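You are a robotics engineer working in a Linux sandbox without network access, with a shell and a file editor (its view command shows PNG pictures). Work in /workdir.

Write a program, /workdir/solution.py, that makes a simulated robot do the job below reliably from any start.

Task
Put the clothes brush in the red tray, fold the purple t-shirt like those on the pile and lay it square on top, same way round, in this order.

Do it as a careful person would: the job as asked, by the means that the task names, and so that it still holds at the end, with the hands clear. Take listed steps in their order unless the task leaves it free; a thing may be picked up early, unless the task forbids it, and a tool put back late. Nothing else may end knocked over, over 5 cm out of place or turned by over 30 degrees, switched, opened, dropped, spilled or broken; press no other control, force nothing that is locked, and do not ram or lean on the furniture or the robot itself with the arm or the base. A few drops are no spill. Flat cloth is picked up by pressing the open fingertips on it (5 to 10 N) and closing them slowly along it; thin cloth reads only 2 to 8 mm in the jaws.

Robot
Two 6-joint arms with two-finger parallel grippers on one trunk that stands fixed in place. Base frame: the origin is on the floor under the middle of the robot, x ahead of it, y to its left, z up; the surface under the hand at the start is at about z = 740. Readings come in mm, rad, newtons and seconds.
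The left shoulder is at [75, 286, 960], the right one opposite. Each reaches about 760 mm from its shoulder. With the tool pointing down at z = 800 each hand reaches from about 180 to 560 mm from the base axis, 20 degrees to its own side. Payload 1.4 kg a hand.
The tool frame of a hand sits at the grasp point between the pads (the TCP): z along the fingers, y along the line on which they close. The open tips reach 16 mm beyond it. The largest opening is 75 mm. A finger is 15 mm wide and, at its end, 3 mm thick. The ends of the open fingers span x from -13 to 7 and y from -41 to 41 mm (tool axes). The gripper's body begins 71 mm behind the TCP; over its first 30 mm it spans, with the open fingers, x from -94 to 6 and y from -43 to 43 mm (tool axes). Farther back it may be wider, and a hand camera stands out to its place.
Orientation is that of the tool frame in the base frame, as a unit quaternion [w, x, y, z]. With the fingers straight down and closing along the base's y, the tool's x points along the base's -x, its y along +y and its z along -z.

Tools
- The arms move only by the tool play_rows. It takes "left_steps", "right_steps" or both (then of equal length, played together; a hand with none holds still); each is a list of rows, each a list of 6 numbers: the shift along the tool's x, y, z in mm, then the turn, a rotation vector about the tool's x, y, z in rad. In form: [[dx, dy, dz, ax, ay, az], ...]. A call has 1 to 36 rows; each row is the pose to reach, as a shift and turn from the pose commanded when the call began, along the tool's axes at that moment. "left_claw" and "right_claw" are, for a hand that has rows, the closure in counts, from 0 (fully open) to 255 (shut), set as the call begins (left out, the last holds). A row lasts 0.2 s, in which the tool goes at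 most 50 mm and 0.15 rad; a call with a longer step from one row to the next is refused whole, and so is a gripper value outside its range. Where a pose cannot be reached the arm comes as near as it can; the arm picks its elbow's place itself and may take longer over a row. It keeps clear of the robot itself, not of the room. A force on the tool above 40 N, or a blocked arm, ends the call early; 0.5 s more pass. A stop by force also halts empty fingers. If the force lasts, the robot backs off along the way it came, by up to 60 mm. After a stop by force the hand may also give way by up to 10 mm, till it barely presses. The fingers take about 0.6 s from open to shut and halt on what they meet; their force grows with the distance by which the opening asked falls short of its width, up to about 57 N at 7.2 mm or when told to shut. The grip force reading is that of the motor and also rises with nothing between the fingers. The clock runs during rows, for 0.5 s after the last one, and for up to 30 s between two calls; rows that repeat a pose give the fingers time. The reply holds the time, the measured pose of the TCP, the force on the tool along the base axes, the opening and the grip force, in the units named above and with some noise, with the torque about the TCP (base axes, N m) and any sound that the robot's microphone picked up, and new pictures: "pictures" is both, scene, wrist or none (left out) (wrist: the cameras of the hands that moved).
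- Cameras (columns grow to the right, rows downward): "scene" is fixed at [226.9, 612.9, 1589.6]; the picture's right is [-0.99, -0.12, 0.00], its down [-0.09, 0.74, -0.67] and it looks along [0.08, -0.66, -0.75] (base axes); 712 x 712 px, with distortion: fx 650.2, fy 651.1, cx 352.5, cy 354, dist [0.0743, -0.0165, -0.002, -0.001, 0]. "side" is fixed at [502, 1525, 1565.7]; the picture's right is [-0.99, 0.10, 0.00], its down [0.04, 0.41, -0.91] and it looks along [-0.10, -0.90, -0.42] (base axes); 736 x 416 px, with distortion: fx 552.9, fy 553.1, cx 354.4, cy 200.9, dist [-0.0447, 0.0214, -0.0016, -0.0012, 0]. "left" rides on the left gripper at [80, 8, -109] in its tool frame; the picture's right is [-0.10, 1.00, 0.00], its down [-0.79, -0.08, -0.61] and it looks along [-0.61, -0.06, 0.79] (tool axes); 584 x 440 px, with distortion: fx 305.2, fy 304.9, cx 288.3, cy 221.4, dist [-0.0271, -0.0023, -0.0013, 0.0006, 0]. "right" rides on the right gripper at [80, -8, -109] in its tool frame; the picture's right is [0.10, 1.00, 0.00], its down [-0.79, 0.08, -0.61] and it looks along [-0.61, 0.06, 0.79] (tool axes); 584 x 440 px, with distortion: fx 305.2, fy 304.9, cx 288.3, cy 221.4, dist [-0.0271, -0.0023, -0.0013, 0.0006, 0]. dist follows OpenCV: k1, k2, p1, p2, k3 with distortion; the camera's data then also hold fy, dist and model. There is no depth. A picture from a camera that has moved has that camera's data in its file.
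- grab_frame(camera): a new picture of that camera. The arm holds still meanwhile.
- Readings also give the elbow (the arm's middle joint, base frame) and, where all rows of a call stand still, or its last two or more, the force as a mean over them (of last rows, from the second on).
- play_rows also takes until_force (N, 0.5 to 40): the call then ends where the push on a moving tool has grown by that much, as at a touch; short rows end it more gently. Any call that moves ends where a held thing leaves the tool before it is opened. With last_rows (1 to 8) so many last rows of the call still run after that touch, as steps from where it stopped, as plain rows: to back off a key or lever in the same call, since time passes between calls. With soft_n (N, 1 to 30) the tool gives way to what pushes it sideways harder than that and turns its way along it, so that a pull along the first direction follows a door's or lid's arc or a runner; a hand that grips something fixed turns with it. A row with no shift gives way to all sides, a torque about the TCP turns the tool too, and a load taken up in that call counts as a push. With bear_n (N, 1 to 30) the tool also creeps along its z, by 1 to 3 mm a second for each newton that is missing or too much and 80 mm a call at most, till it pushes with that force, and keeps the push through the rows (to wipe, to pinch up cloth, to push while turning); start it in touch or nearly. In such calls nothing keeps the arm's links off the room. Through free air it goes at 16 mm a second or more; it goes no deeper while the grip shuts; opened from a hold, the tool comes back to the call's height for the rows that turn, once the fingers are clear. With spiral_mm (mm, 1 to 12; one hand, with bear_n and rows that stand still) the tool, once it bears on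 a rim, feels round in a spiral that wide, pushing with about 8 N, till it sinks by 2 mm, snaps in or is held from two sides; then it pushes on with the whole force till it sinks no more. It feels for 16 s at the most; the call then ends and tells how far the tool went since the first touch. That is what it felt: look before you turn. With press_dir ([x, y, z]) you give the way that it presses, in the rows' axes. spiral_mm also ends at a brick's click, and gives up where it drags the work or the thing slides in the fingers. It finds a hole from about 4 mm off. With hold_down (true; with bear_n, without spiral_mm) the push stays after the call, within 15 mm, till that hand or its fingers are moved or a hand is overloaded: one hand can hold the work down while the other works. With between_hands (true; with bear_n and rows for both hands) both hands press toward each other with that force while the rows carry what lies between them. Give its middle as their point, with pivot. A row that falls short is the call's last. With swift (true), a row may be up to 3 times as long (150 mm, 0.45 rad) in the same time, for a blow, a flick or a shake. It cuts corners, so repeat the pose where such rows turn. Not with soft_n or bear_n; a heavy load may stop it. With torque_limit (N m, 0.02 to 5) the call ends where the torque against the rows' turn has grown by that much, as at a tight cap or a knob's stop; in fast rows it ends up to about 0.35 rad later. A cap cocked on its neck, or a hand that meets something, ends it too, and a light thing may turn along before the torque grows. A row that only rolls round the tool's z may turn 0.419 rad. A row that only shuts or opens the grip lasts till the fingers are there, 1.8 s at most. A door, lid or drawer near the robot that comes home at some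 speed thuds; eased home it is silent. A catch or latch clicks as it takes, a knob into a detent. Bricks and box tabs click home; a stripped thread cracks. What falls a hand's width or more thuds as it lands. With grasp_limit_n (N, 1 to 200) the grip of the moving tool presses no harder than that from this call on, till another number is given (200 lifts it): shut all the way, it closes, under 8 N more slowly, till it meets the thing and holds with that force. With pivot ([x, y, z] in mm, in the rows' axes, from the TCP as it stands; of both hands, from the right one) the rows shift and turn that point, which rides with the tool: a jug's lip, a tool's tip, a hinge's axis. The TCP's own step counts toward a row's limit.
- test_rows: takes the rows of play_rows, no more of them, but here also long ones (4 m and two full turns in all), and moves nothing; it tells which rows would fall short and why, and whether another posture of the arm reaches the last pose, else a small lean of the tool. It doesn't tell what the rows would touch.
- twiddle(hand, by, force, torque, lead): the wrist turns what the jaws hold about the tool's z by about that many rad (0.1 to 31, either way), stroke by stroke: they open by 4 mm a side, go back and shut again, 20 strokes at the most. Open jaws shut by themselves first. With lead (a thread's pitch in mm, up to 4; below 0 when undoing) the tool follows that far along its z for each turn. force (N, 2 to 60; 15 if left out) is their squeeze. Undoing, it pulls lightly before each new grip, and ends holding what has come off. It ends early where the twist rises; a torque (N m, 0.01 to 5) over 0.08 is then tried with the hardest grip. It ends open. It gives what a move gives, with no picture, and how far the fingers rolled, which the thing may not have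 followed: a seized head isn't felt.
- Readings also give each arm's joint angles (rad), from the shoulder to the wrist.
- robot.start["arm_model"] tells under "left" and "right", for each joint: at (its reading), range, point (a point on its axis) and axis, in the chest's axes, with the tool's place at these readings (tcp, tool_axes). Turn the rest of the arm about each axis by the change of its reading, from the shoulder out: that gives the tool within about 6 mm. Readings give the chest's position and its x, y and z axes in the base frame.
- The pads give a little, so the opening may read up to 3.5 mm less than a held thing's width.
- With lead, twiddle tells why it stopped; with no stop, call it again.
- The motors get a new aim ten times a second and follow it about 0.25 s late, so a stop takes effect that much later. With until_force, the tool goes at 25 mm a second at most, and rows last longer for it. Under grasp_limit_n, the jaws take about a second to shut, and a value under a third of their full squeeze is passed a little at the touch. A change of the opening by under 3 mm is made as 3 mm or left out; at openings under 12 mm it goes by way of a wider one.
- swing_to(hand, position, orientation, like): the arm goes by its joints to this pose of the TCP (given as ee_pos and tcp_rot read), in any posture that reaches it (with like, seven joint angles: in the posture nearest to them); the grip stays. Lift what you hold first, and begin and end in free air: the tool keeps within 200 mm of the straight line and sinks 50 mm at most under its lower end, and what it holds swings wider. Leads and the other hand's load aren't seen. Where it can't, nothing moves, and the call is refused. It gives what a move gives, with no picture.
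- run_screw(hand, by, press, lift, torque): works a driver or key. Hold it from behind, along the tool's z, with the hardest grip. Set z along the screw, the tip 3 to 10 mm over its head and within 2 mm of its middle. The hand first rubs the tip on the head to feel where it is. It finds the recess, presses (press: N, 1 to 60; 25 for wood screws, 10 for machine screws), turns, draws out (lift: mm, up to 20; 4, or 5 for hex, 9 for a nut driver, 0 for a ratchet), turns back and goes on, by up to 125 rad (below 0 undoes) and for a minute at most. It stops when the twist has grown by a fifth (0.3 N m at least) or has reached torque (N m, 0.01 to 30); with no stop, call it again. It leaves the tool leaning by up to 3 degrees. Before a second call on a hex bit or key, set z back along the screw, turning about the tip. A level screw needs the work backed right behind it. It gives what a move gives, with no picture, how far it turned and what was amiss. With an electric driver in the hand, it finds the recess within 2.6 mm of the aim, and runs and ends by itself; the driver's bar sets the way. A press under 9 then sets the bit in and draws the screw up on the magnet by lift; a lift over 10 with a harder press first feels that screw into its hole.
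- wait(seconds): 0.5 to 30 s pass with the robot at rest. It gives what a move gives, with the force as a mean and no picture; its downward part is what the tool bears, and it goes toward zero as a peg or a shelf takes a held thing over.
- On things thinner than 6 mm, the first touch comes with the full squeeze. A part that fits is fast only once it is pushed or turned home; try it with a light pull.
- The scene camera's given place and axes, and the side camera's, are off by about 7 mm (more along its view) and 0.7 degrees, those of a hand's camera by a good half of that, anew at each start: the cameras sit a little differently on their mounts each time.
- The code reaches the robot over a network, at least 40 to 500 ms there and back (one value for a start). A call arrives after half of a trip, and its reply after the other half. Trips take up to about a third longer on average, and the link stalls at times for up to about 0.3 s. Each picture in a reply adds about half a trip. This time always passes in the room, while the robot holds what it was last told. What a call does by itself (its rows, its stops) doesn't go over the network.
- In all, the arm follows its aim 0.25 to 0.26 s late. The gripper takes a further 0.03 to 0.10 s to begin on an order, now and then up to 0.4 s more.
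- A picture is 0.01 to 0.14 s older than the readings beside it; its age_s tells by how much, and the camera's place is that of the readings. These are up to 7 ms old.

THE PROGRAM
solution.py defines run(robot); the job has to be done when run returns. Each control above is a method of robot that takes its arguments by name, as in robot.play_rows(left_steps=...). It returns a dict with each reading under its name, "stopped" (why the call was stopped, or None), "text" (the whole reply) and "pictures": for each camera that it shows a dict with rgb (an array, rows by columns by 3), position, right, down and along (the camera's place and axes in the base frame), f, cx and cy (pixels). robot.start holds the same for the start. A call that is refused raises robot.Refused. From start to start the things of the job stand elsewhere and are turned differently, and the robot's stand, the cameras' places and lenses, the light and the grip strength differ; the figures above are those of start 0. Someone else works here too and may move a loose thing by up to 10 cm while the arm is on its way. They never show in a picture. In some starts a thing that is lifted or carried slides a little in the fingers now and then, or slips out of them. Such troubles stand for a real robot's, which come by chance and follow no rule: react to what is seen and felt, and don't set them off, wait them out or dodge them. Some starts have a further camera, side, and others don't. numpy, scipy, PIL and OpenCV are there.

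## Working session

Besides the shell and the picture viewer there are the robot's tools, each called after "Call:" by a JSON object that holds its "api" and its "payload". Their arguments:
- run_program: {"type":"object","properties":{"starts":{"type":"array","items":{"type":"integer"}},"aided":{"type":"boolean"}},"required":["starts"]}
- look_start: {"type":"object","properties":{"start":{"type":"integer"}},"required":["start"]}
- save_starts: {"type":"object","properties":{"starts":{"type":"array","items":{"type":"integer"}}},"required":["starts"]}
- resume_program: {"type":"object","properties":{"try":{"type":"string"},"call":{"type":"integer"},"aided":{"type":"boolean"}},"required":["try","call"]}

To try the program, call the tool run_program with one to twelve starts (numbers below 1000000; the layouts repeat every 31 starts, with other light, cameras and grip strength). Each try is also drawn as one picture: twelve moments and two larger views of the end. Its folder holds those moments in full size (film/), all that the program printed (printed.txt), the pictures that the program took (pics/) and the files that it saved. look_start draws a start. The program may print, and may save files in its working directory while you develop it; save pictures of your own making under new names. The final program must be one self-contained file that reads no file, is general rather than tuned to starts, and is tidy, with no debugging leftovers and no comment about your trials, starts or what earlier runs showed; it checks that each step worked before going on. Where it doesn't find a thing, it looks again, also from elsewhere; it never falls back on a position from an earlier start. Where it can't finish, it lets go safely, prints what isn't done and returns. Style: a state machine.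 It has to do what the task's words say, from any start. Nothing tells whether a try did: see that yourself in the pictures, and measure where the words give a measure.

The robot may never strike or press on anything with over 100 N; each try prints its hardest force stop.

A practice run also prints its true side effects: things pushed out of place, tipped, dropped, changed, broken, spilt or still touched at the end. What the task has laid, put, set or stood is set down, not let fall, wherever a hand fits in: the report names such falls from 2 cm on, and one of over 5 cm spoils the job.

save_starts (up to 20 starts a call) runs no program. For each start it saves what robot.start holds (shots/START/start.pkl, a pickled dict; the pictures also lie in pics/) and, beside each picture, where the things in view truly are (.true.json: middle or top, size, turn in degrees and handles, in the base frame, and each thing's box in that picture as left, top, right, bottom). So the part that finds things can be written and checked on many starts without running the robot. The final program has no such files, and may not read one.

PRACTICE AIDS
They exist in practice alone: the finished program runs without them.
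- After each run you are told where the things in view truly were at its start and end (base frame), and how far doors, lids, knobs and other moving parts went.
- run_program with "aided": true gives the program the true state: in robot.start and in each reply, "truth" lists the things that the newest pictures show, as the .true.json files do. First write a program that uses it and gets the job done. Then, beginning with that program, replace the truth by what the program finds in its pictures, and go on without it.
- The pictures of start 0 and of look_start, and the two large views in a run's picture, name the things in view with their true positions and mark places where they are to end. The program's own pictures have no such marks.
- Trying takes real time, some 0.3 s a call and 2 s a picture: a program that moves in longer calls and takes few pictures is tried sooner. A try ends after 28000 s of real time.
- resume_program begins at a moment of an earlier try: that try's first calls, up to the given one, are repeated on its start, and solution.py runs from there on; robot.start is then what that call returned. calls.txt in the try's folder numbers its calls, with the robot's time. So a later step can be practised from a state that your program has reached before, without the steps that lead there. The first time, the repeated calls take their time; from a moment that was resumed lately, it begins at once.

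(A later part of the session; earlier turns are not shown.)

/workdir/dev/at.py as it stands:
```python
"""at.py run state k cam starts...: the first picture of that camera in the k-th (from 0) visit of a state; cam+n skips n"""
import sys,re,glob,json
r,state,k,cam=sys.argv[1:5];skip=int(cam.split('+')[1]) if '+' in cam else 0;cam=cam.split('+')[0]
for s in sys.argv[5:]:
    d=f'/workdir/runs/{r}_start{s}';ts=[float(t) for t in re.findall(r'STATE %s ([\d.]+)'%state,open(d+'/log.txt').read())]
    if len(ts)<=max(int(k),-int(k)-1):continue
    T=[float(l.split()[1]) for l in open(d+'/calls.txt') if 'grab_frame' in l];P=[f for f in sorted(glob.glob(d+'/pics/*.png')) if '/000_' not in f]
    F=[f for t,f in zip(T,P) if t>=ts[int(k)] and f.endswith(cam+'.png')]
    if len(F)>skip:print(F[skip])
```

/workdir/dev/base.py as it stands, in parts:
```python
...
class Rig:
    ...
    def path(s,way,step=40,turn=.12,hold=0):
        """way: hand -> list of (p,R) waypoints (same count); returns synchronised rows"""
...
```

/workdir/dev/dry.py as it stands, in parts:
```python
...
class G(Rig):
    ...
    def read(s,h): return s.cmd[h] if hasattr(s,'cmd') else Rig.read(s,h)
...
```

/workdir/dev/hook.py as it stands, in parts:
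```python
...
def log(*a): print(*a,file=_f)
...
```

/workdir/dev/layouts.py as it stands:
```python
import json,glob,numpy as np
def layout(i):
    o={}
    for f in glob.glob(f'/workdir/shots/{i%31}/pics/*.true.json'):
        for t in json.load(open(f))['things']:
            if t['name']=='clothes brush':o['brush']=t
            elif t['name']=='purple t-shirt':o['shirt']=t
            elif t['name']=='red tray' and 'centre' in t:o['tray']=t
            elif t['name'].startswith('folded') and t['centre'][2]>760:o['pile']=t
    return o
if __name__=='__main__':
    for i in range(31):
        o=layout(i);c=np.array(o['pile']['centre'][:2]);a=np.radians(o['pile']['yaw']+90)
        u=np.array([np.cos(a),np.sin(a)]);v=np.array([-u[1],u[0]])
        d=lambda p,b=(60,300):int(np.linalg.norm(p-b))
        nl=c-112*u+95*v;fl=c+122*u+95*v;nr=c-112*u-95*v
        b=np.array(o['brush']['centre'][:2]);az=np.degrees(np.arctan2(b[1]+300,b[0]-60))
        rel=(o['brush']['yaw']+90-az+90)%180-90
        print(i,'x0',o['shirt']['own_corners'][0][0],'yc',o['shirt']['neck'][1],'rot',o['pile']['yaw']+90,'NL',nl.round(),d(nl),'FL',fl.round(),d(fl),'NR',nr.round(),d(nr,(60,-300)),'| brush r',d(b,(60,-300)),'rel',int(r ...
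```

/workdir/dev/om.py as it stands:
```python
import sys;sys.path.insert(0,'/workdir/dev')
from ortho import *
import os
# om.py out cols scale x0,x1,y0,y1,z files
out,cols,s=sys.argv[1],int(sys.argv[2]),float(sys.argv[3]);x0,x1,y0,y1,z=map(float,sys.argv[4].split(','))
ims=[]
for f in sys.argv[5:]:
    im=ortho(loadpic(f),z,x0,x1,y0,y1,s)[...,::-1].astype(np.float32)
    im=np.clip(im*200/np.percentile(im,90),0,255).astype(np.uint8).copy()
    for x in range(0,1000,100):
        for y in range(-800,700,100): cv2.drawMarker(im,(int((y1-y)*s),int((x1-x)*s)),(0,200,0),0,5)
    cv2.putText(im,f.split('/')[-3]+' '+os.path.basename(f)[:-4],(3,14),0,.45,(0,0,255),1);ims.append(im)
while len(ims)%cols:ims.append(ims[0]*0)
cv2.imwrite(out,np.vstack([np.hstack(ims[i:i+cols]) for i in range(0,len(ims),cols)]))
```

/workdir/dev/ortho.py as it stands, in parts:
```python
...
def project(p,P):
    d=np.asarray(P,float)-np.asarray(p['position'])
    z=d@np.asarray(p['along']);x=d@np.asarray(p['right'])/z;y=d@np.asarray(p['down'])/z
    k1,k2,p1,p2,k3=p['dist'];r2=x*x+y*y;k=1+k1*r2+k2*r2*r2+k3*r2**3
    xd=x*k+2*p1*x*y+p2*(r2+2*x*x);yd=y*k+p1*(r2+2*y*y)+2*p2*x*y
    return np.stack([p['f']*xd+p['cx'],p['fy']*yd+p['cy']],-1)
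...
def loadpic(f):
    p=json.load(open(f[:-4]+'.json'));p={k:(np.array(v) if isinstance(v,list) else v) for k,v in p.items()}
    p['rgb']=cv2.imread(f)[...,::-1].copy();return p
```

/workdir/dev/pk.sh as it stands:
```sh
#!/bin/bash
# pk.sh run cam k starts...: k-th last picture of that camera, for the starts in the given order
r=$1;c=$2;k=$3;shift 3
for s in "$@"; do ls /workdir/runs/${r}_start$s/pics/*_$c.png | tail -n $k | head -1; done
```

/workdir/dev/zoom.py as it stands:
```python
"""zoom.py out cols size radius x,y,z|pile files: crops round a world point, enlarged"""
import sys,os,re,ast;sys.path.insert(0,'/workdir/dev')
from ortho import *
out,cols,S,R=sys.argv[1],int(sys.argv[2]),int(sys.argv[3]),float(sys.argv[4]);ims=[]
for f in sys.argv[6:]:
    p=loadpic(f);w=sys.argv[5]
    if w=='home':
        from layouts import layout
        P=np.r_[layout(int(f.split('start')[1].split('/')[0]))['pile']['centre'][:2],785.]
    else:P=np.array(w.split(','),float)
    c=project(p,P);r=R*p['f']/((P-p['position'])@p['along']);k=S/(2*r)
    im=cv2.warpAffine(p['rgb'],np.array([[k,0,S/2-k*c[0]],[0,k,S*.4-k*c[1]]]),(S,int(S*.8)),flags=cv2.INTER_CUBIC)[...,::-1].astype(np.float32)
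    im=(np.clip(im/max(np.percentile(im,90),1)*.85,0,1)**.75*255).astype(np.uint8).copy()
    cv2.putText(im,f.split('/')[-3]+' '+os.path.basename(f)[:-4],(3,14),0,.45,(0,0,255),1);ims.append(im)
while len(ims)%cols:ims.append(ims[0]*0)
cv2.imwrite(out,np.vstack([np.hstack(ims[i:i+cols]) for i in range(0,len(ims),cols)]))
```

```bash
cd /workdir; python3 dev/score.py 022 | cut -c1-150; S=$(seq 2027 2038); python3 dev/om.py view/a.png 4 1.15 180,560,-420,-30,800 $(dev/pk.sh 022 right 1 $S); python3 dev/om.py view/b.png 6 0.7 130,730,-250,200,745 $(python3 dev/at.py 022 find_strip 0 scene $S); for s in $S; do echo $s $(sed -n '/STATE fold_onto_pile/,$p' runs/022_start$s/log.txt | grep -m1 -A2 'grip<pinch' | grep -o ' w .*') $(grep -E '^overhang' runs/022_start$s/log.txt | cut -c9-14) $(grep measure runs/022_start$s/log.txt | tail -1| cut -c1-60); done
```

```text
start   NL           NR           FL           FR          | hemL         hemR        | neck        top | pile off, bottom off | variant
 2027  -97,  97,23 -114,-112,19  112, 111,-3   94,-134,-2 |  125,  93,-2   99,-122,-16 |  120,  -8, 0 35 | 14 -1° 15 | {} 
 2028 -126, 101,17 -108,-108,30   90, 123, 8   96,-109,10 |  106,  62, 5   82, -80,17 |  107,   3, 3 35 | 11  1°  9 | {} 
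 2029 -112,  86,20 -111,-111,18   95, 116,20  113,-115, 8 |  112,  67, 9   95, -26,10 |  122, -13,-1 41 |  4 -5°  4 | {} TROUBLES 1
 2030 -118, 108,17 -115, -87,14   92, 129, 5  110, -97,18 |  106, 101, 4  101, -28, 5 |  119,   2, 1 35 |  7 -1°  6 | {} TROUBLES 1
 2031  -95,  89,27 -108, -93,22  110, 119,-1  112,-113, 4 |  120,  82,-5   87, -33,18 |  127,  -2,-10 42 | 22  1° 20 | {} 
 2032 -110, 114,20 -119, -86,17   94, 130,-4   83,-129,-2 |  102, 109,-19   55, -81,13 |  130,   3, 4 48 | 29 -9° 40 | {} 
 2033 -117, 103,26 -112,-104,21   98, 116, 2  103,-107,25 |  106,  87, 5   83, -54,22 |  117,   2, 2 36 |  4 -1°  2 | {} 
 2034 -128, 105, 8 -116,-123,19   90, 109, 5  113,-125,-7 |   57,  86, 2   82, -39, 8 |  122,   9,-2 39 | 10 -4°  4 | {} 
 2035 -112, 112,23 -126, -95,20  120, 117,-17   94,-119,17 |  120, 117,-17  102, -47, 9 |  112,   2, 7 39 | 18 -8° 22 | {} 
 2036 -105,  94,35  -95,-104,22  102, 125,18  115,-117,-24 |  108, 103,-1  102, -66, 4 |  132,  32,-15 42 | 25  1° 25 | {} 
 2037 -123,  97,21 -122,-115,21   82, 113,-5   95,-112, 7 |   82, 113,-5   96, -55, 7 |  109,  -2, 2 38 |  6 -3°  5 | {} 
 2038 -111, 104,29 -120, -87,18   99, 127,-13  109, -86,13 |  104, 117,-17   69, -32, 6 |  121,  32,-1 40 | 17 -8° 20 | {} 
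2027 w 5.1 38.8 w 5.0 50.0 15.13 16.89 measure (array([181.1, 15.4, -0. ]), np.float64(208.451162
2028 w 6.5 44.3 w 6.5 42.4 13.26 15.37 measure (array([163.5, 9.3, 1.3]), np.float64(216.828171
2029 w 6.6 38.8 w 5.7 36.7 19.21 21.73 TROUBLE return_pile the move was stopped: stopped in row 1 (
2030 w 6.5 42.6 w 5.8 43.9 12.55 9.094 measure (array([186. , 38.8, -1.1]), np.float64(202.870095
2031 w 6.1 32.2 w 5.4 33.0 12.27 10.87 measure (array([185.1, 22.9, -1. ]), np.float64(182.050956
2032 w 3.0 37.6 w 6.0 35.5 17.51 18.18 measure (array([202.5, 9.6, 1.5]), np.float64(221.218446
2033 w 6.8 38.9 w 5.4 35.3 20.50 17.85 measure (array([181.4, 20.1, 0.7]), np.float64(211.316338
2034 w 4.3 36.7 w 5.4 37.8 25.13 26.97 measure (array([185.9, 34.9, -1.9]), np.float64(229.220898
2035 w 6.5 45.1 w 6.5 45.1 30.05 34.16 measure (array([191.2, 20.7, 2.3]), np.float64(212.344847
2036 w 5.5 32.4 w 3.2 33.9 14.53 14.94 measure (array([194.6, 25. , 0. ]), np.float64(207.639195
2037 w 6.8 41.5 w 6.5 42.0 36.59 27.30 measure (array([187.3, 42.1, -1.7]), np.float64(210.211445
2038 w 5.9 32.4 w 5.9 45.4 19.18 18.97 measure (array([183.5, 18.6, -0.1]), np.float64(204.787111
```

View /workdir/view/a.png

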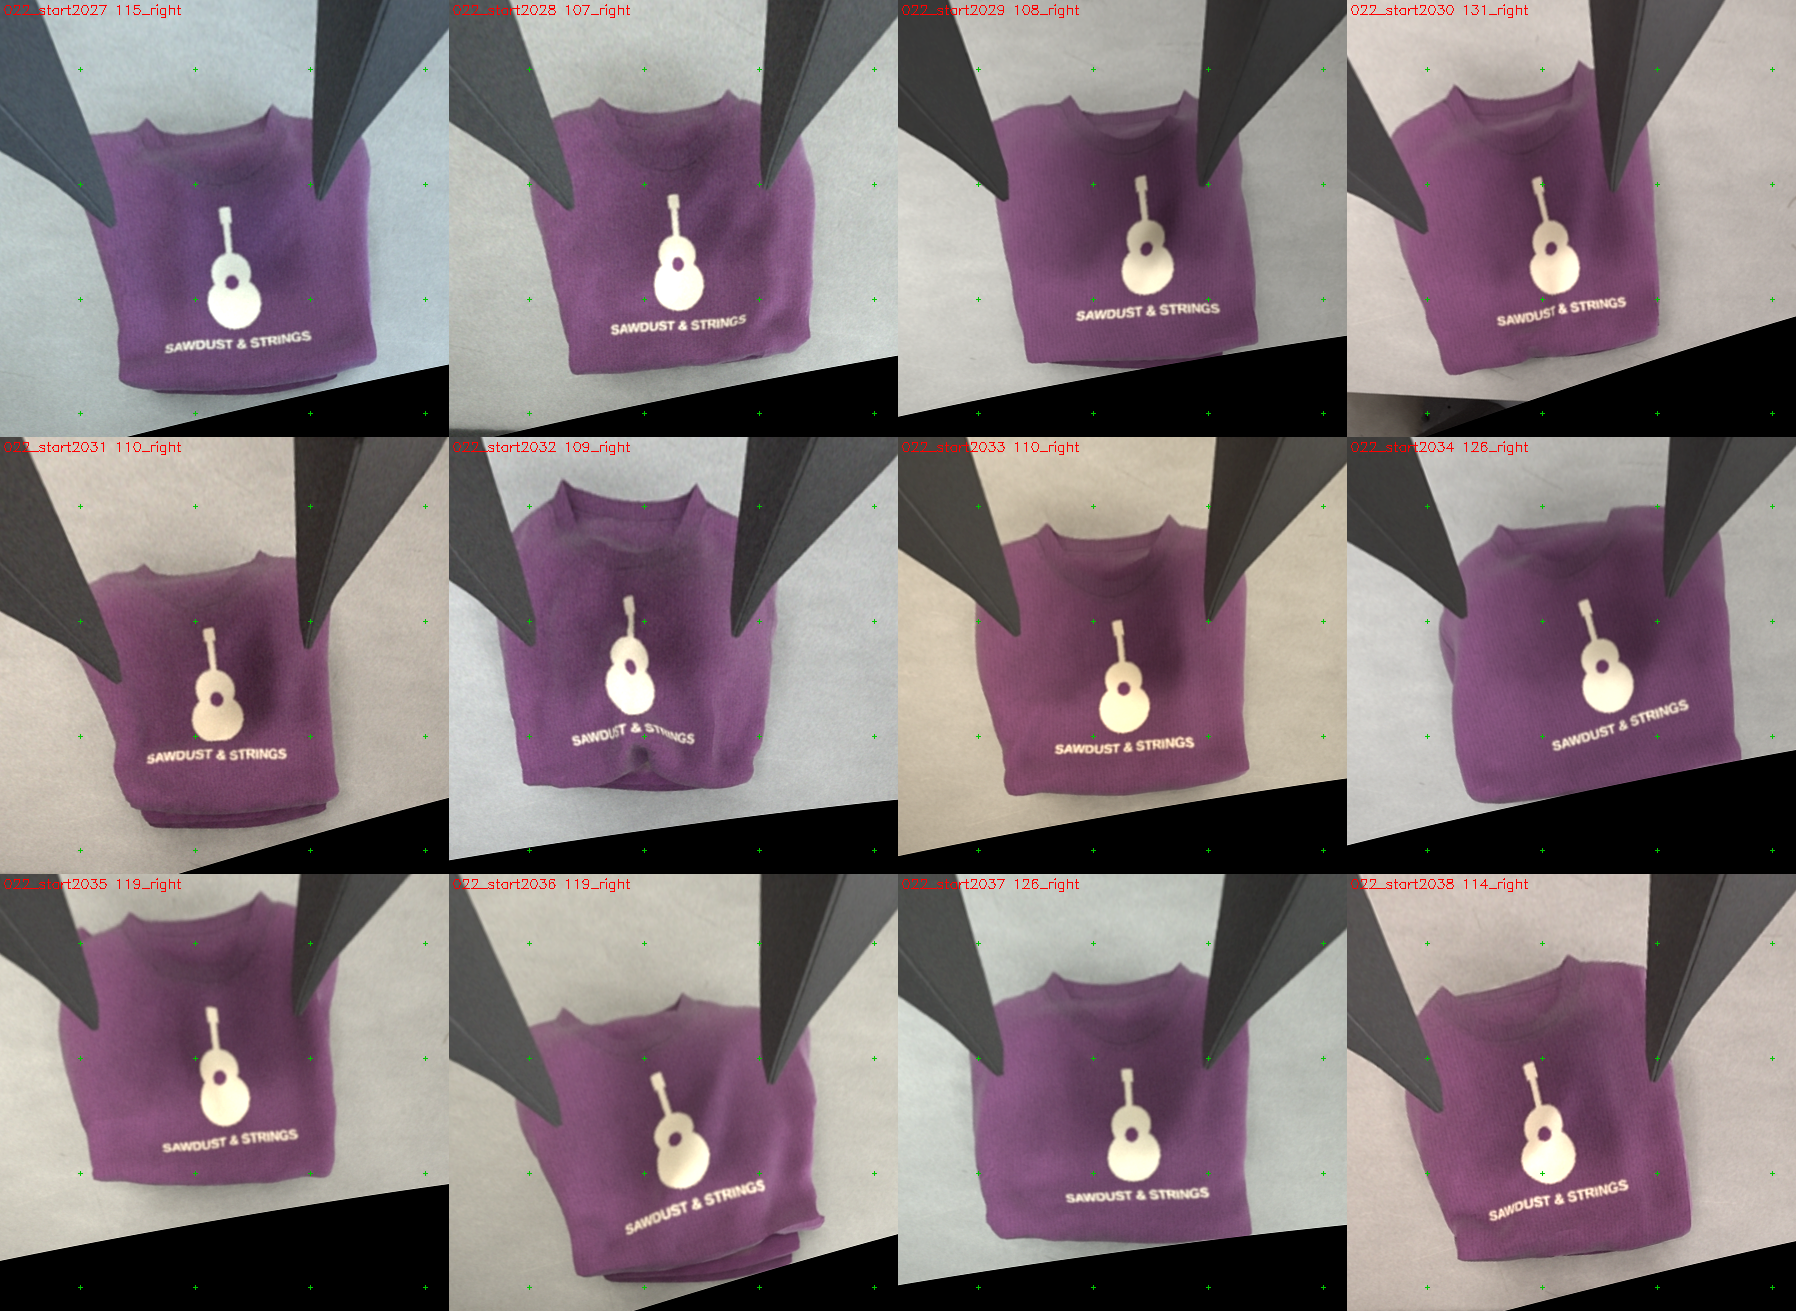

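View /workdir/view/b.png

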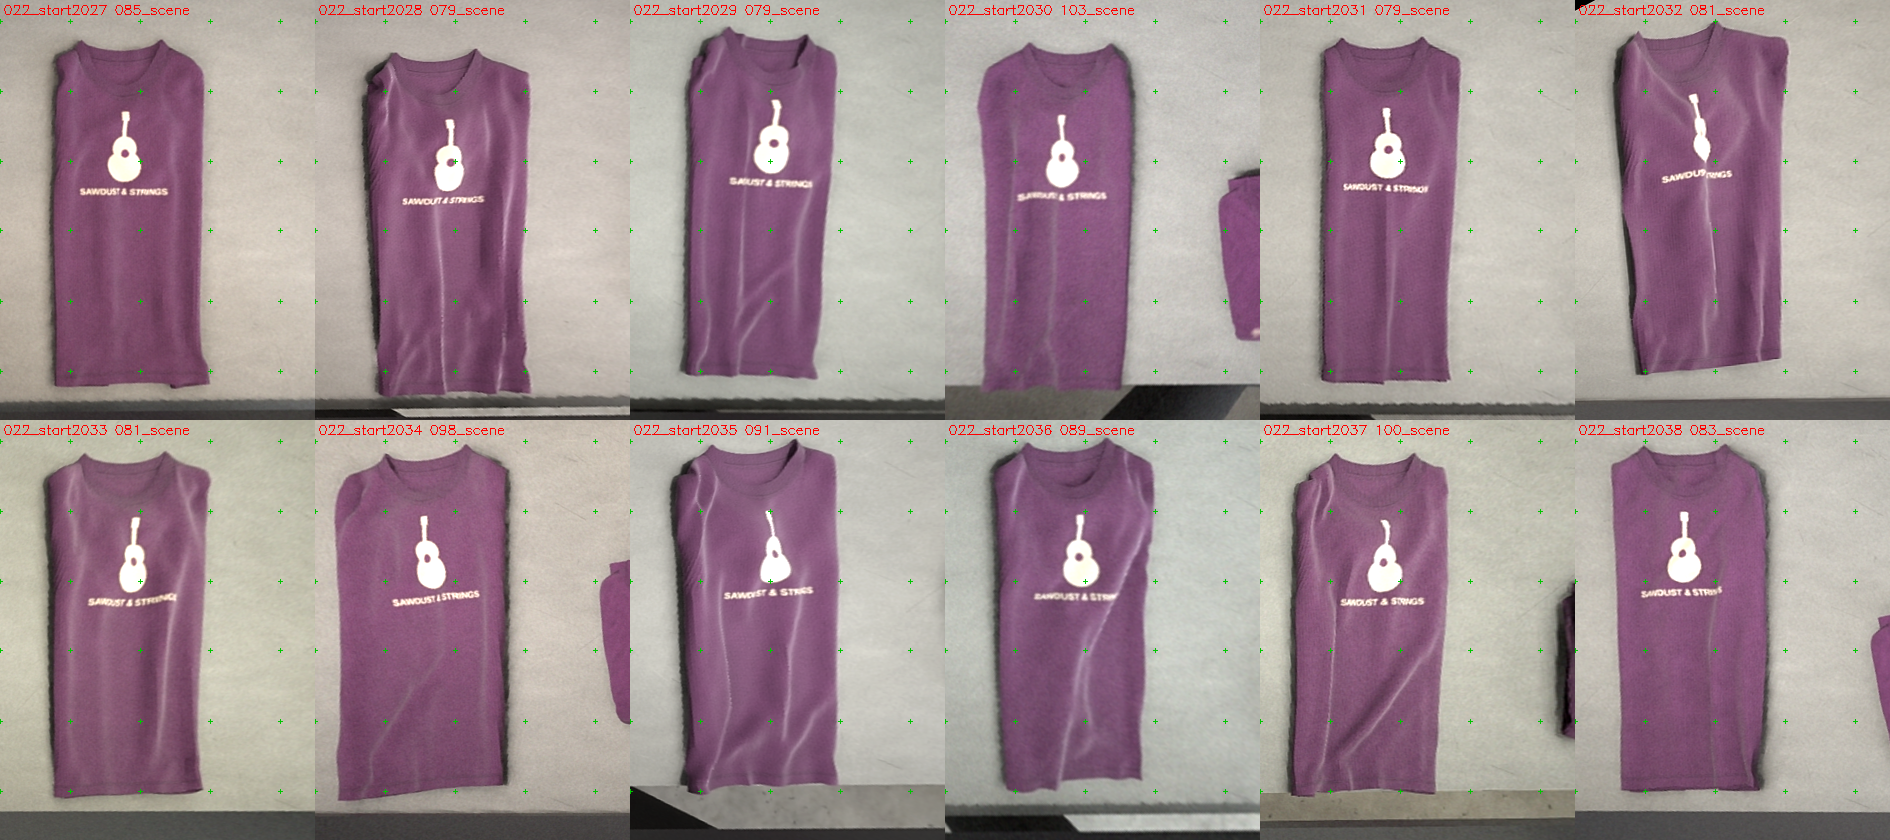

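```bash
cd /workdir; cat > dev/stages.py <<'E'
"""stages.py run: the shirt's own corners after each stage, across its middle line"""
import re,glob,ast,numpy as np,sys
np.set_printoptions(precision=0,suppress=True,linewidth=200)
r=sys.argv[1]
def last(L): return ast.literal_eval(re.findall(r'truth shirt (\{.*\})',L)[-1])
f=lambda a:' '.join('%4d'%x for x in a)
print('start s| once: hemL  hemR slvR slvL | strip: hemL hemR slvR slvL  edgeHL edgeHR shL shR | (v from neck line) u: slvR slvL | hang1 hemL hemR slvR slvL FL FR| hang2')
for d in sorted(glob.glob(f'/workdir/runs/{r}_start*')):
    L=open(d+'/log.txt').read()
    P=L.split('STATE fold_side')
    if len(P)<3:continue
    a,b=last(P[0]),last(P[1]);c=ast.literal_eval(re.findall(r'truth shirt (\{.*\})',P[2])[0])
    v=lambda T,k='own_corners':np.array(T[k])[:,1]-T['neck'][1]
    side=1 if v(b)[3]<150 else -1
    C=np.array(c['corners']);C=C[np.argsort(C[:,0])];h=np.sort(C[:2,1])[::-1]-c['neck'][1];s=np.sort(C[2:,1])[::-1]-c['neck'][1]
    H=[ast.literal_eval(x) for x in re.findall(r'truth shirt (\{.*\})',L.split('STATE fold_onto_pile')[-1])[:2]]
    print(d[-4:],'%2d|'%side,f(v(b)),'|',f(v(c)),' ',f(h),f(s),'|',f(np.array(c['own_corners'])[2:,0]-c['neck'][0]+484),'|',' | '.join(f(v(x))+' z '+f(np.r_[np.array(x['own_corners'])[:2,2],x['neck'][2]]-781) for x in H[1:]))
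E
python3 dev/stages.py 022; python3 dev/stages.py 021
```

```text
start s| once: hemL  hemR slvR slvL | strip: hemL hemR slvR slvL  edgeHL edgeHR shL shR | (v from neck line) u: slvR slvL | hang1 hemL hemR slvR slvL FL FR| hang2
2027  1|   26 -142 -270  -54 |   34  -63   29  -59    103 -114   92 -111 |  391  376 |   93  -87  -12   -9 z  -24    6    8
2028  1|    9 -161 -271  -49 |   11  -70    8  -43     91 -109   98 -116 |  394  388 |   41  -70  -26    5 z    6    6   21
2029 -1|  171   16   73  272 |   50    8   78  -24    113  -70   85  -91 |  392  381 |   67  -20   26   12 z   -2    9    6
2030 -1|  164   -6   42  274 |   60   -1   51  -14    116  -78  104  -75 |  383  400 |   67  -39   -7   16 z    5    0    3
2031  1|    7 -168 -272  -37 |   11  -20   44  -47     89  -91   85 -107 |  400  377 |   61  -41   13   -9 z   -6   10    2
2032  1|  -11 -192 -273  -73 |  -12  -82  -34  -70     55 -135   59 -139 |  418  375 |  106  -86  -71   26 z   -5    2  -14
2033  1|   15 -161 -269  -41 |   31  -35   35  -27     98 -103  109 -109 |  401  385 |   72  -56   -1   22 z    4    9   14
2034 -1|  129   12   33  264 |  124  -12   27    5    124 -112   92 -114 |  405  366 |   74  -52  -15   72 z   12   28   10
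2035 -1|  157   -2   54  271 |   72  -28   43   -8     94 -108   99 -101 |  384  379 |  102  -51    4   24 z   -9    5   18
2036  1|   -1 -173 -275  -50 |   24  -18   24  -35     89 -100   99 -113 |  423  385 |   53 -102  -58  -25 z   -5   14    4
2037 -1|  156    4   57  271 |   94   -4   58    7    127  -80  112  -98 |  388  384 |  101  -51   16   67 z    5   13   24
2038  1|    9 -173 -274  -63 |   10  -58   28  -68     81 -109   96 -105 |  395  401 |   72  -71  -67  -12 z    5   11    7
start s| once: hemL  hemR slvR slvL | strip: hemL hemR slvR slvL  edgeHL edgeHR shL shR | (v from neck line) u: slvR slvL | hang1 hemL hemR slvR slvL FL FR| hang2
2016 -1|  155  -31    7  266 |   41  -39   -2  -46    102  -95   99  -92 |  390  406 |   87  -46   14  -23 z  -39  -39  -39
2017  1|   46 -156 -272  -14 |   69  -27   56   -7    123  -91  124  -96 |  391  385 |   77  -62   18   59 z   11    7   22
2018  1|   43 -157 -271   20 |   66  -45   49   22    123  -98  126 -102 |  391  379 |   80  -85   11   41 z   12    4   20
2019  1|   29 -164 -272  -18 |   65  -15   58  -20    121  -75  111  -99 |  391  378 |   86  -68   17   23 z  -11   -2   29
2020 -1|  159  -19    0  269 |   19  -46   -5  -36     86 -101   56 -132 |  406  380 |   68  -61  -36   14 z    5   17   13
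2021  1|   16 -166 -271  -17 |   47  -37   26   -6    110  -90  127  -99 |  383  380 |   47  -37   26   -6 z  -39  -39  -39
2022 -1|  133  -30    6  261 |   18  -81   -4  -22     85 -110   97 -130 |  406  383 |    8 -126   -8  -34 z  -39  -39  -39
2023 -1|  156  -29   41  273 |   60  -29   39  -33    109  -90  102 -108 |  395  394 |  120  -39    9   20 z    3   19   17
2024 -1|  174  -24   17  272 |   33  -54   23  -37     89 -115   57 -112 |  387  399 |   86 -100    5   23 z  -12   31   30
2025  1|   21 -175 -276   -2 |   51  -26   44   15    116  -92  118  -59 |  406  389 |   56  -59    3   14 z   27   28   13
2026 -1|  161  -12   33  273 |   24  -31   28  -28     87  -98  110 -110 |  392  393 |   49  -67  -15    6 z    6   38   27
```

```bash
cd /workdir; S=$(seq 2027 2038); python3 dev/zoom.py view/a.png 4 480 230 470,-220,900 $(python3 dev/at.py 022 fold_onto_pile 0 scene+2 $S); python3 dev/om.py view/b.png 6 0.55 130,730,-350,330,745 $(python3 dev/at.py 022 find_flat_shirt -1 scene $S)
```

```text
(no output)
```

View /workdir/view/a.png

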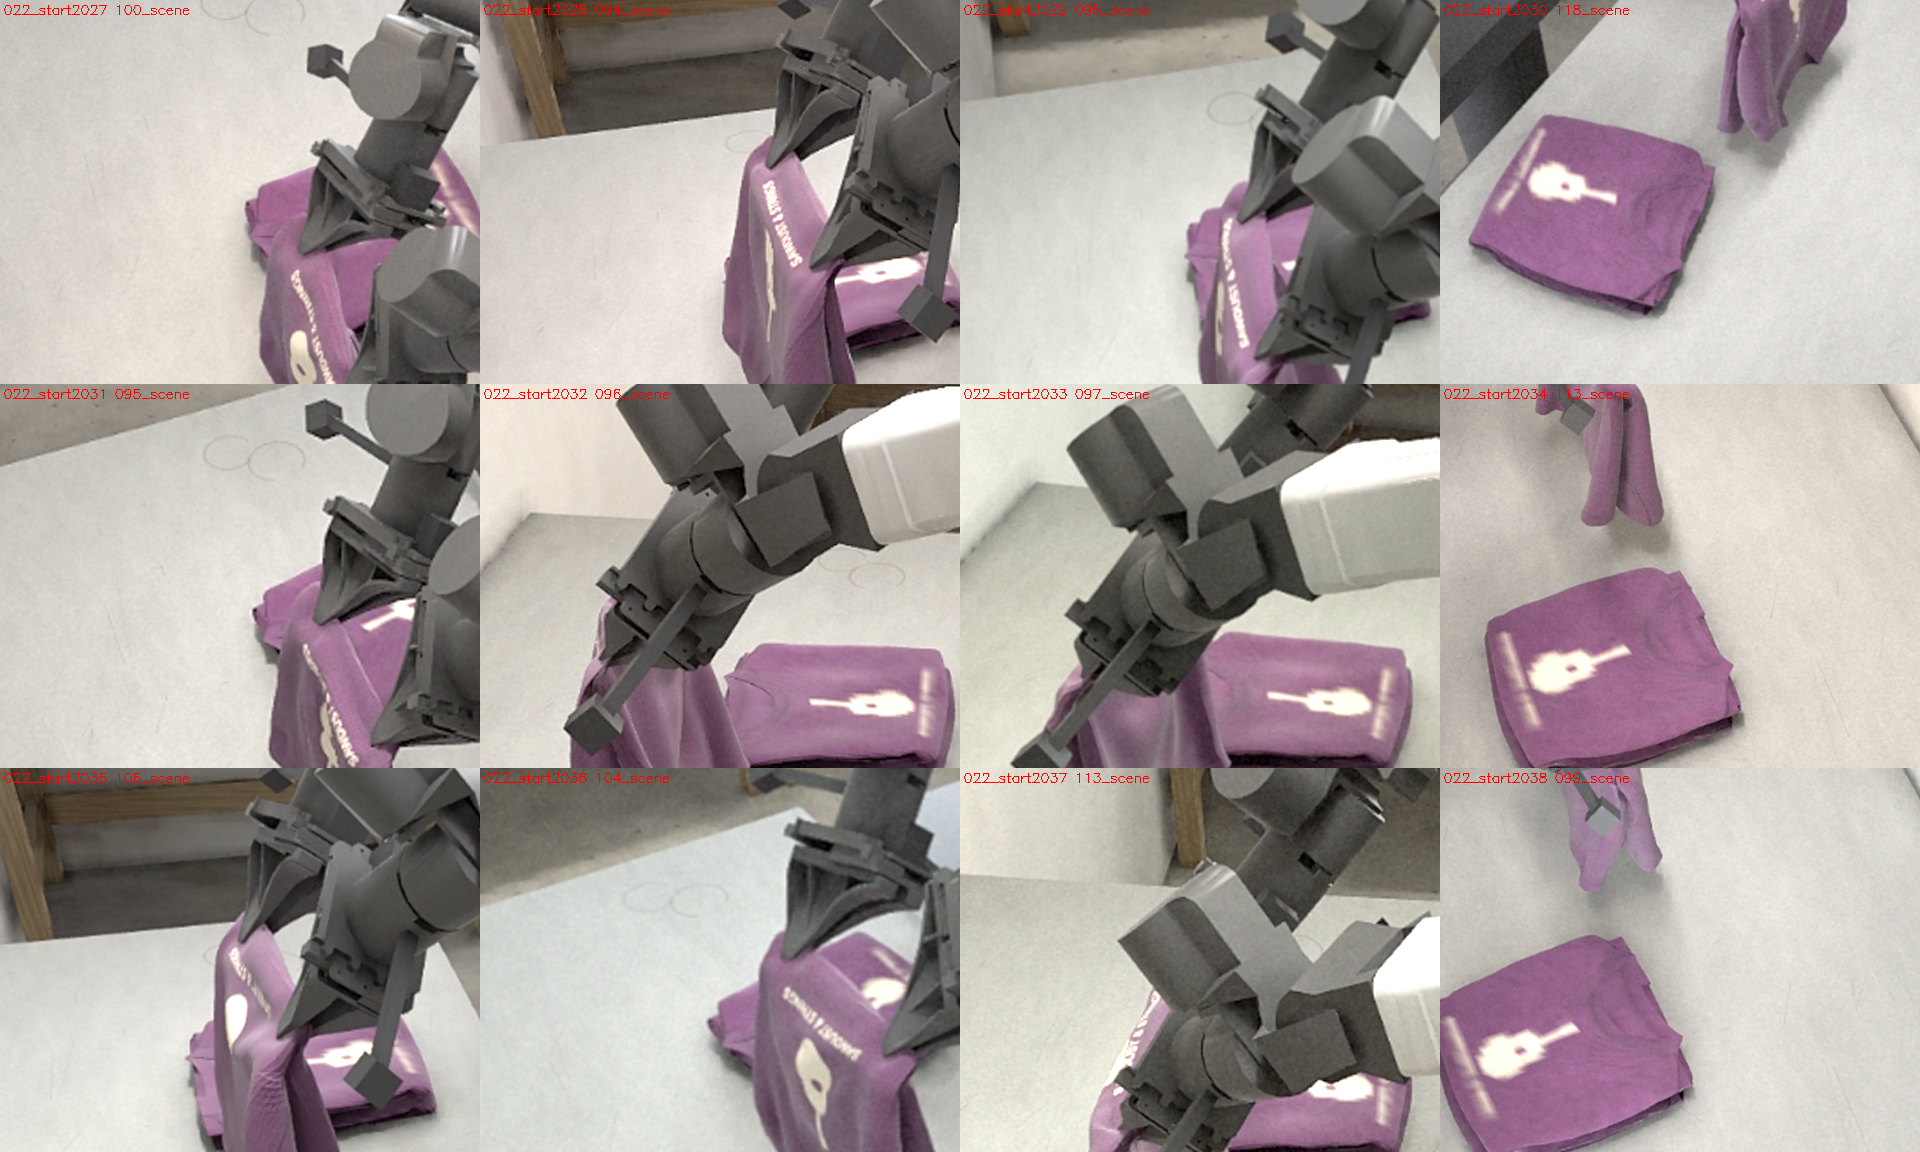

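View /workdir/view/b.png

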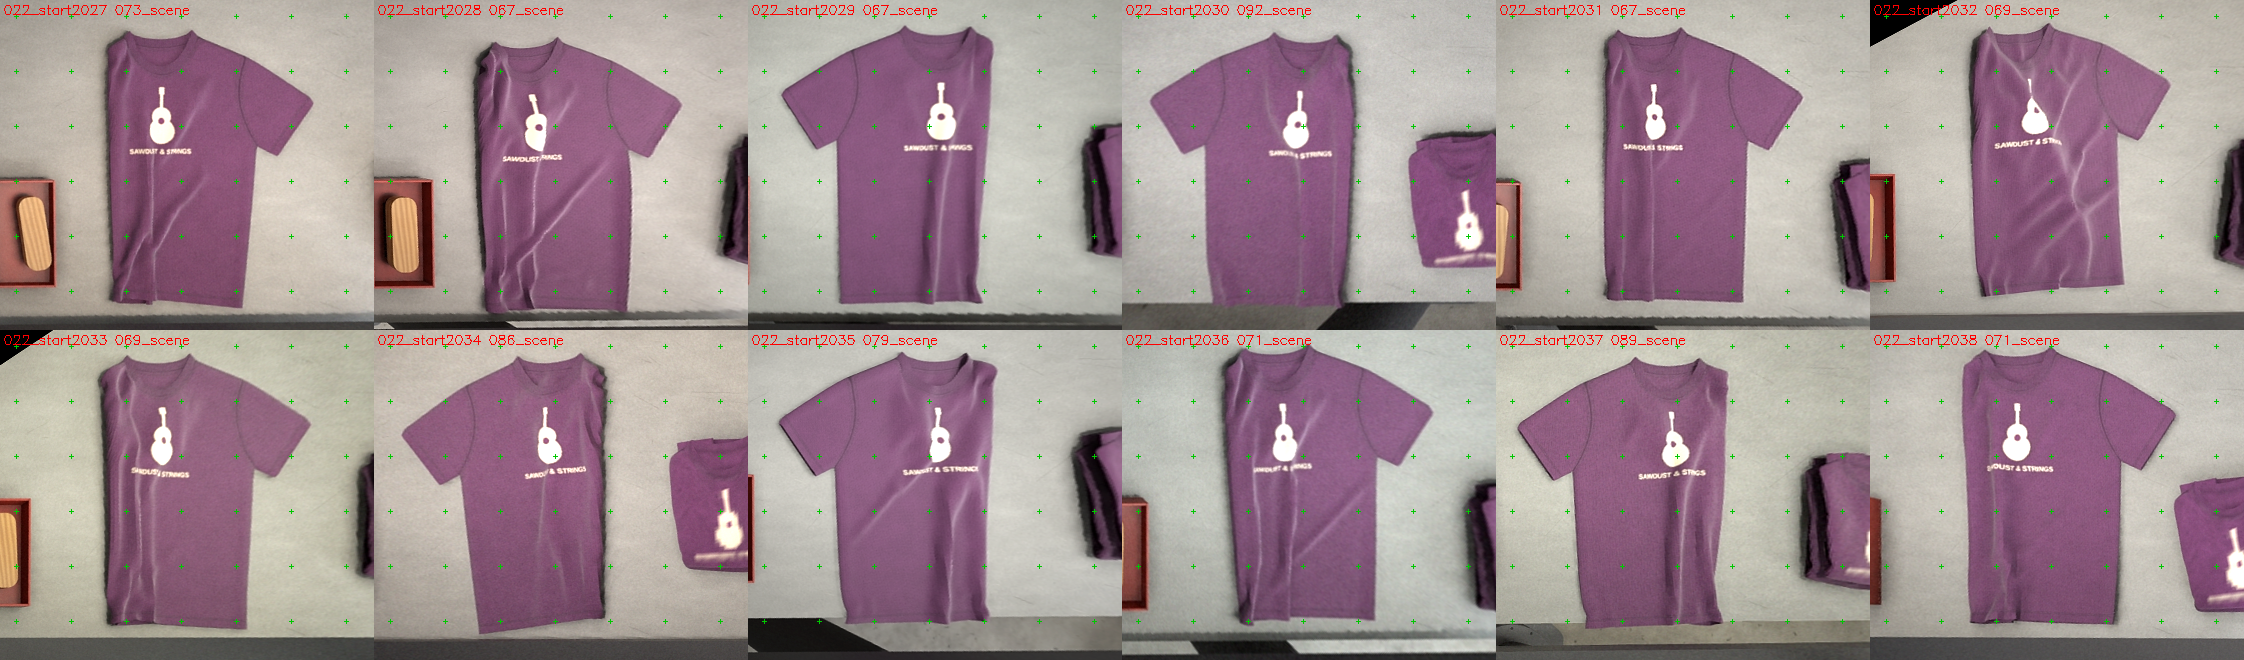

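```bash
cd /workdir; cat > dev/pileview.py <<'E'
import sys,glob;sys.path.insert(0,'/workdir/dev')
from ortho import *
from layouts import layout
def framed(p,spot,z,s=1.6,R=160):
    t=np.arange(R,-R,-1/s);U,V=np.meshgrid(t,t,indexing='ij');a=np.radians(spot[2])
    X=spot[0]+U*np.cos(a)-V*np.sin(a);Y=spot[1]+U*np.sin(a)+V*np.cos(a)
    uv=project(p,np.stack([X,Y,np.full_like(X,z)],-1)).astype(np.float32)
    im=cv2.remap(p['rgb'],uv[...,0],uv[...,1],cv2.INTER_CUBIC)[...,::-1].astype(np.float32)
    im=(np.clip(im/np.percentile(im,90)*.85,0,1)**.75*255).astype(np.uint8).copy()
    for m,c in((0,(0,255,0)),(25,(0,0,255))):cv2.rectangle(im,(int((R-107.5-m)*s),int((R-122-m)*s)),(int((R+107.5+m)*s),int((R+122+m)*s)),c,1)
    return im
if __name__=='__main__':
    C=[]
    for f in glob.glob('/workdir/shots/*/pics/*scene.png')+glob.glob('/workdir/shots/*/pics/*right.png'):
        n=int(f.split('/')[3]);p=json.load(open(f[:-4]+'.json'));o=layout(n)['pile'];c=np.array(o['centre'],float)
        d=c-p['position'];p={k:np.array(v) for k,v in p.items()};uv=project(p,c)
        if 130<uv[0]<2*p['cx']-130 and 130<uv[1]<2*p['cy']-130:C.append((-abs(d[2])/np.linalg.norm(d),f,np.r_[c[:2],o['yaw']+90]))
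    C.sort(key=lambda c:c[0]);print([(round(c[0],2),c[1]) for c in C[:4]])
    cv2.imwrite('/workdir/view/a.png',np.hstack([framed(loadpic(f),s,775) for _,f,s in C[:4]]))
E
python3 dev/pileview.py
```

```text
[(np.float64(-0.98), '/workdir/shots/1105/pics/000_scene.png'), (np.float64(-0.94), '/workdir/shots/22/pics/000_scene.png'), (np.float64(-0.93), '/workdir/shots/20/pics/000_scene.png'), (np.float64(-0.92), '/workdir/shots/1107/pics/000_scene.png')]
```

View /workdir/view/a.png

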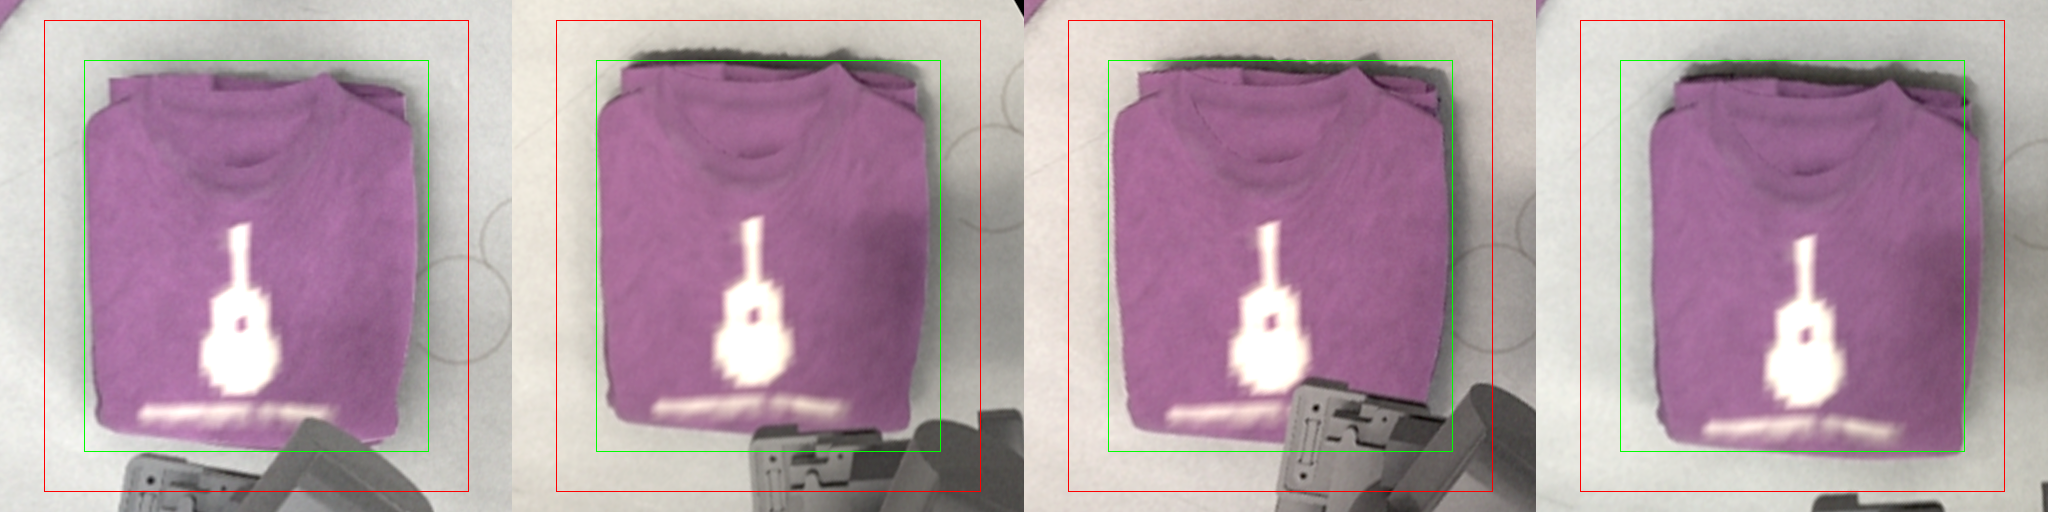

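```bash
cd /workdir; cat > dev/sides.py <<'E'
import re,glob,sys,numpy as np
for d in sorted(glob.glob(f'/workdir/runs/{sys.argv[1]}_start*')):
    L=open(d+'/log.txt').read()
    for k,P in enumerate(L.split('STATE fold_side')[1:]):
        P=P.split('STATE')[0];out=[]
        calls=re.split(r'\n\[\d+\] ',P)[1:]
        g=[i for i,c in enumerate(calls) if c.startswith('grip<pinch')]
        def rd(c):return {m[1]:(np.array(m[2].split(),float),np.array(m[3].split(),float),np.array(m[4].split(','),float),float(m[5])) for m in re.finditer(r'(left|right) tip \[(.*?)\] off \[(.*?)\].*F \[(.*?)\] w ([\d.]+)',c)}
        A=rd(calls[g[0]]);U=rd(calls[g[-1]+1]);E=rd(calls[g[-1]+2])
        print(d[-4:],k,'n%d'%len(g),' | '.join('%s at %4d %4d %3d F%4.1f w%3.1f top w%3.1f off%3d%4d%4d end %4d %4d %3d off%3d%3d'%(h[0],*A[h][0],A[h][2][2],A[h][3],U[h][3],*U[h][1],*E[h][0],*E[h][1][:2]) for h in A))
E
python3 dev/sides.py 022
```

```text
2027 0 n1 l at  628   46 746 F 2.9 w2.5 top w2.4 off -2   1 -10 end  627  125 748 off  0 -7 | r at  209   33 748 F10.1 w3.6 top w3.4 off  1  -2  -5 end  213  121 753 off  2  0
2027 1 n1 r at  619  -82 744 F 4.1 w2.5 top w2.5 off -5   0  -7 end  617  -81 748 off  0  7 | l at  209  -46 737 F 4.6 w2.5 top w2.5 off  2   0  -4 end  210  -78 748 off  2  0
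2028 0 n1 l at  605   61 745 F 3.1 w3.4 top w3.4 off -3   1 -10 end  603  125 750 off  0 -7 | r at  209   50 744 F 8.1 w3.4 top w3.4 off  1   0  -5 end  209  123 751 off  1  1
2028 1 n1 r at  604  -69 747 F 3.5 w3.0 top w3.0 off -6   0 -13 end  604  -84 753 off  0  9 | l at  209  -65 748 F 8.8 w3.0 top w2.7 off  1   0  -3 end  212  -83 752 off  4  0
2029 0 n1 r at  624  -29 745 F 3.1 w2.9 top w2.9 off -4  -1 -14 end  621  -84 750 off -1  8 | l at  209  -29 752 F12.2 w3.2 top w3.1 off  0   1  -4 end  209  -79 755 off  1  2
2029 1 n1 l at  620  104 754 F 6.8 w2.4 top w2.4 off -5   1 -10 end  624  111 761 off  6-12 | r at  209   88 752 F 9.4 w3.2 top w3.2 off  3   0  -1 end  214  115 755 off  6  3
2030 0 n1 r at  625  -32 754 F 3.7 w2.4 top w2.4 off -4  -1 -15 end  624  -80 758 off  3 12 | l at  207  -23 746 F 9.5 w3.4 top w3.1 off  3   1  -2 end  210  -81 751 off  2  0
2030 1 n1 l at  631  109 747 F 2.7 w3.7 top w3.4 off -6   0  -9 end  627  118 753 off  1-10 | r at  213   98 747 F 5.8 w3.1 top w3.1 off  2   0  -3 end  212  118 752 off  2  0
2031 0 n1 l at  621   96 752 F 6.1 w2.9 top w2.7 off -8   1 -13 end  623  121 758 off  3-11 | r at  209   95 746 F 7.1 w3.4 top w3.4 off  3   0  -4 end  213  122 750 off  5  0
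2031 1 n1 r at  626  -61 744 F 2.0 w2.6 top w2.4 off -6   0 -15 end  626  -76 749 off  0  6 | l at  209  -46 752 F11.2 w3.2 top w3.2 off  1   1  -4 end  211  -70 755 off  1  2
2032 0 n1 l at  628  108 742 F 3.0 w3.2 top w3.2 off -4   0 -12 end  627  126 747 off  0 -6 | r at  214  108 747 F 6.5 w1.8 top w1.8 off  3  -1  -6 end  214  123 750 off  2  1
2032 1 n1 r at  641  -73 755 F 5.6 w3.0 top w3.0 off -3  -1  -9 end  642  -83 760 off  5 14 | l at  221  -68 750 F10.5 w2.8 top w2.5 off  4   1  -3 end  225  -85 754 off  4  0
2033 0 n1 l at  629  100 744 F 3.0 w3.1 top w2.7 off  0   4  -8 end  627  126 750 off  0 -6 | r at  211   90 747 F 8.3 w3.4 top w3.4 off  1   2  -3 end  213  123 754 off  2  1
2033 1 n1 r at  623  -70 743 F 3.2 w2.7 top w2.7 off -2   1  -5 end  622  -77 749 off -1  6 | l at  210  -44 741 F 7.7 w3.4 top w3.4 off  3   0  -5 end  212  -73 748 off  3  0
2034 0 n7 r at  627  -29 741 F 0.3 w2.9 top w2.9 off -2  -4 -10 end  627  -87 748 off  0  5 | l at  209  -23 745 F 9.8 w0.0 top w3.2 off  0  -1   6 end  211  -85 756 off  0 -3
2034 1 n1 l at  622  111 739 F 2.2 w3.2 top w3.2 off -4   3 -11 end  619  131 743 off -4 -5 | r at  208  106 746 F 6.5 w3.2 top w3.2 off  1   0  -5 end  210  125 749 off  2  0
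2035 0 n1 r at  629  -34 750 F 3.0 w2.7 top w2.7 off -3  -1 -14 end  628  -82 753 off  2 10 | l at  208  -22 740 F 7.7 w3.1 top w3.1 off  3   1  -5 end  210  -81 747 off  1  0
2035 1 n1 l at  621  109 745 F 3.5 w3.1 top w3.1 off -6   1  -8 end  624  124 753 off  4 -8 | r at  207  114 745 F 5.3 w2.7 top w2.7 off  3   0  -5 end  211  123 750 off  3  2
2036 0 n1 l at  627  106 740 F 2.5 w3.2 top w3.2 off -6   0 -14 end  625  128 746 off -2 -4 | r at  211   97 749 F 8.9 w3.4 top w3.4 off  1   1  -5 end  214  122 752 off  2  0
2036 1 n4 r at  632  -68 745 F 3.7 w2.7 top w2.7 off -3  -2 -16 end  630  -83 749 off  1  6 | l at  213  -56 746 F 9.7 w0.0 top w2.1 off  0   0  -2 end  216  -77 749 off  3  0
2037 0 n1 r at  625  -20 745 F 2.0 w2.8 top w2.8 off -2  -2 -10 end  625  -84 751 off  1  8 | l at  208   -8 745 F 9.9 w3.1 top w3.1 off  1   1  -4 end  210  -81 751 off  1  0
2037 1 n1 l at  625  108 747 F 2.9 w3.4 top w3.4 off -4   2 -15 end  626  114 752 off  2 -8 | r at  207   84 744 F 8.2 w3.7 top w3.7 off  2  -2  -6 end  212  113 750 off  4  0
2038 0 n1 l at  628  106 746 F 3.2 w3.3 top w3.3 off -3   0 -13 end  626  124 751 off  1 -8 | r at  209  104 744 F 5.3 w3.3 top w3.3 off  3  -1  -5 end  209  121 749 off  0  0
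2038 1 n1 r at  631  -62 752 F 4.6 w3.0 top w3.0 off -3   0 -12 end  630  -75 756 off  2 13 | l at  210  -64 746 F 8.9 w3.3 top w3.3 off  2   0  -3 end  212  -78 750 off  1  0
```

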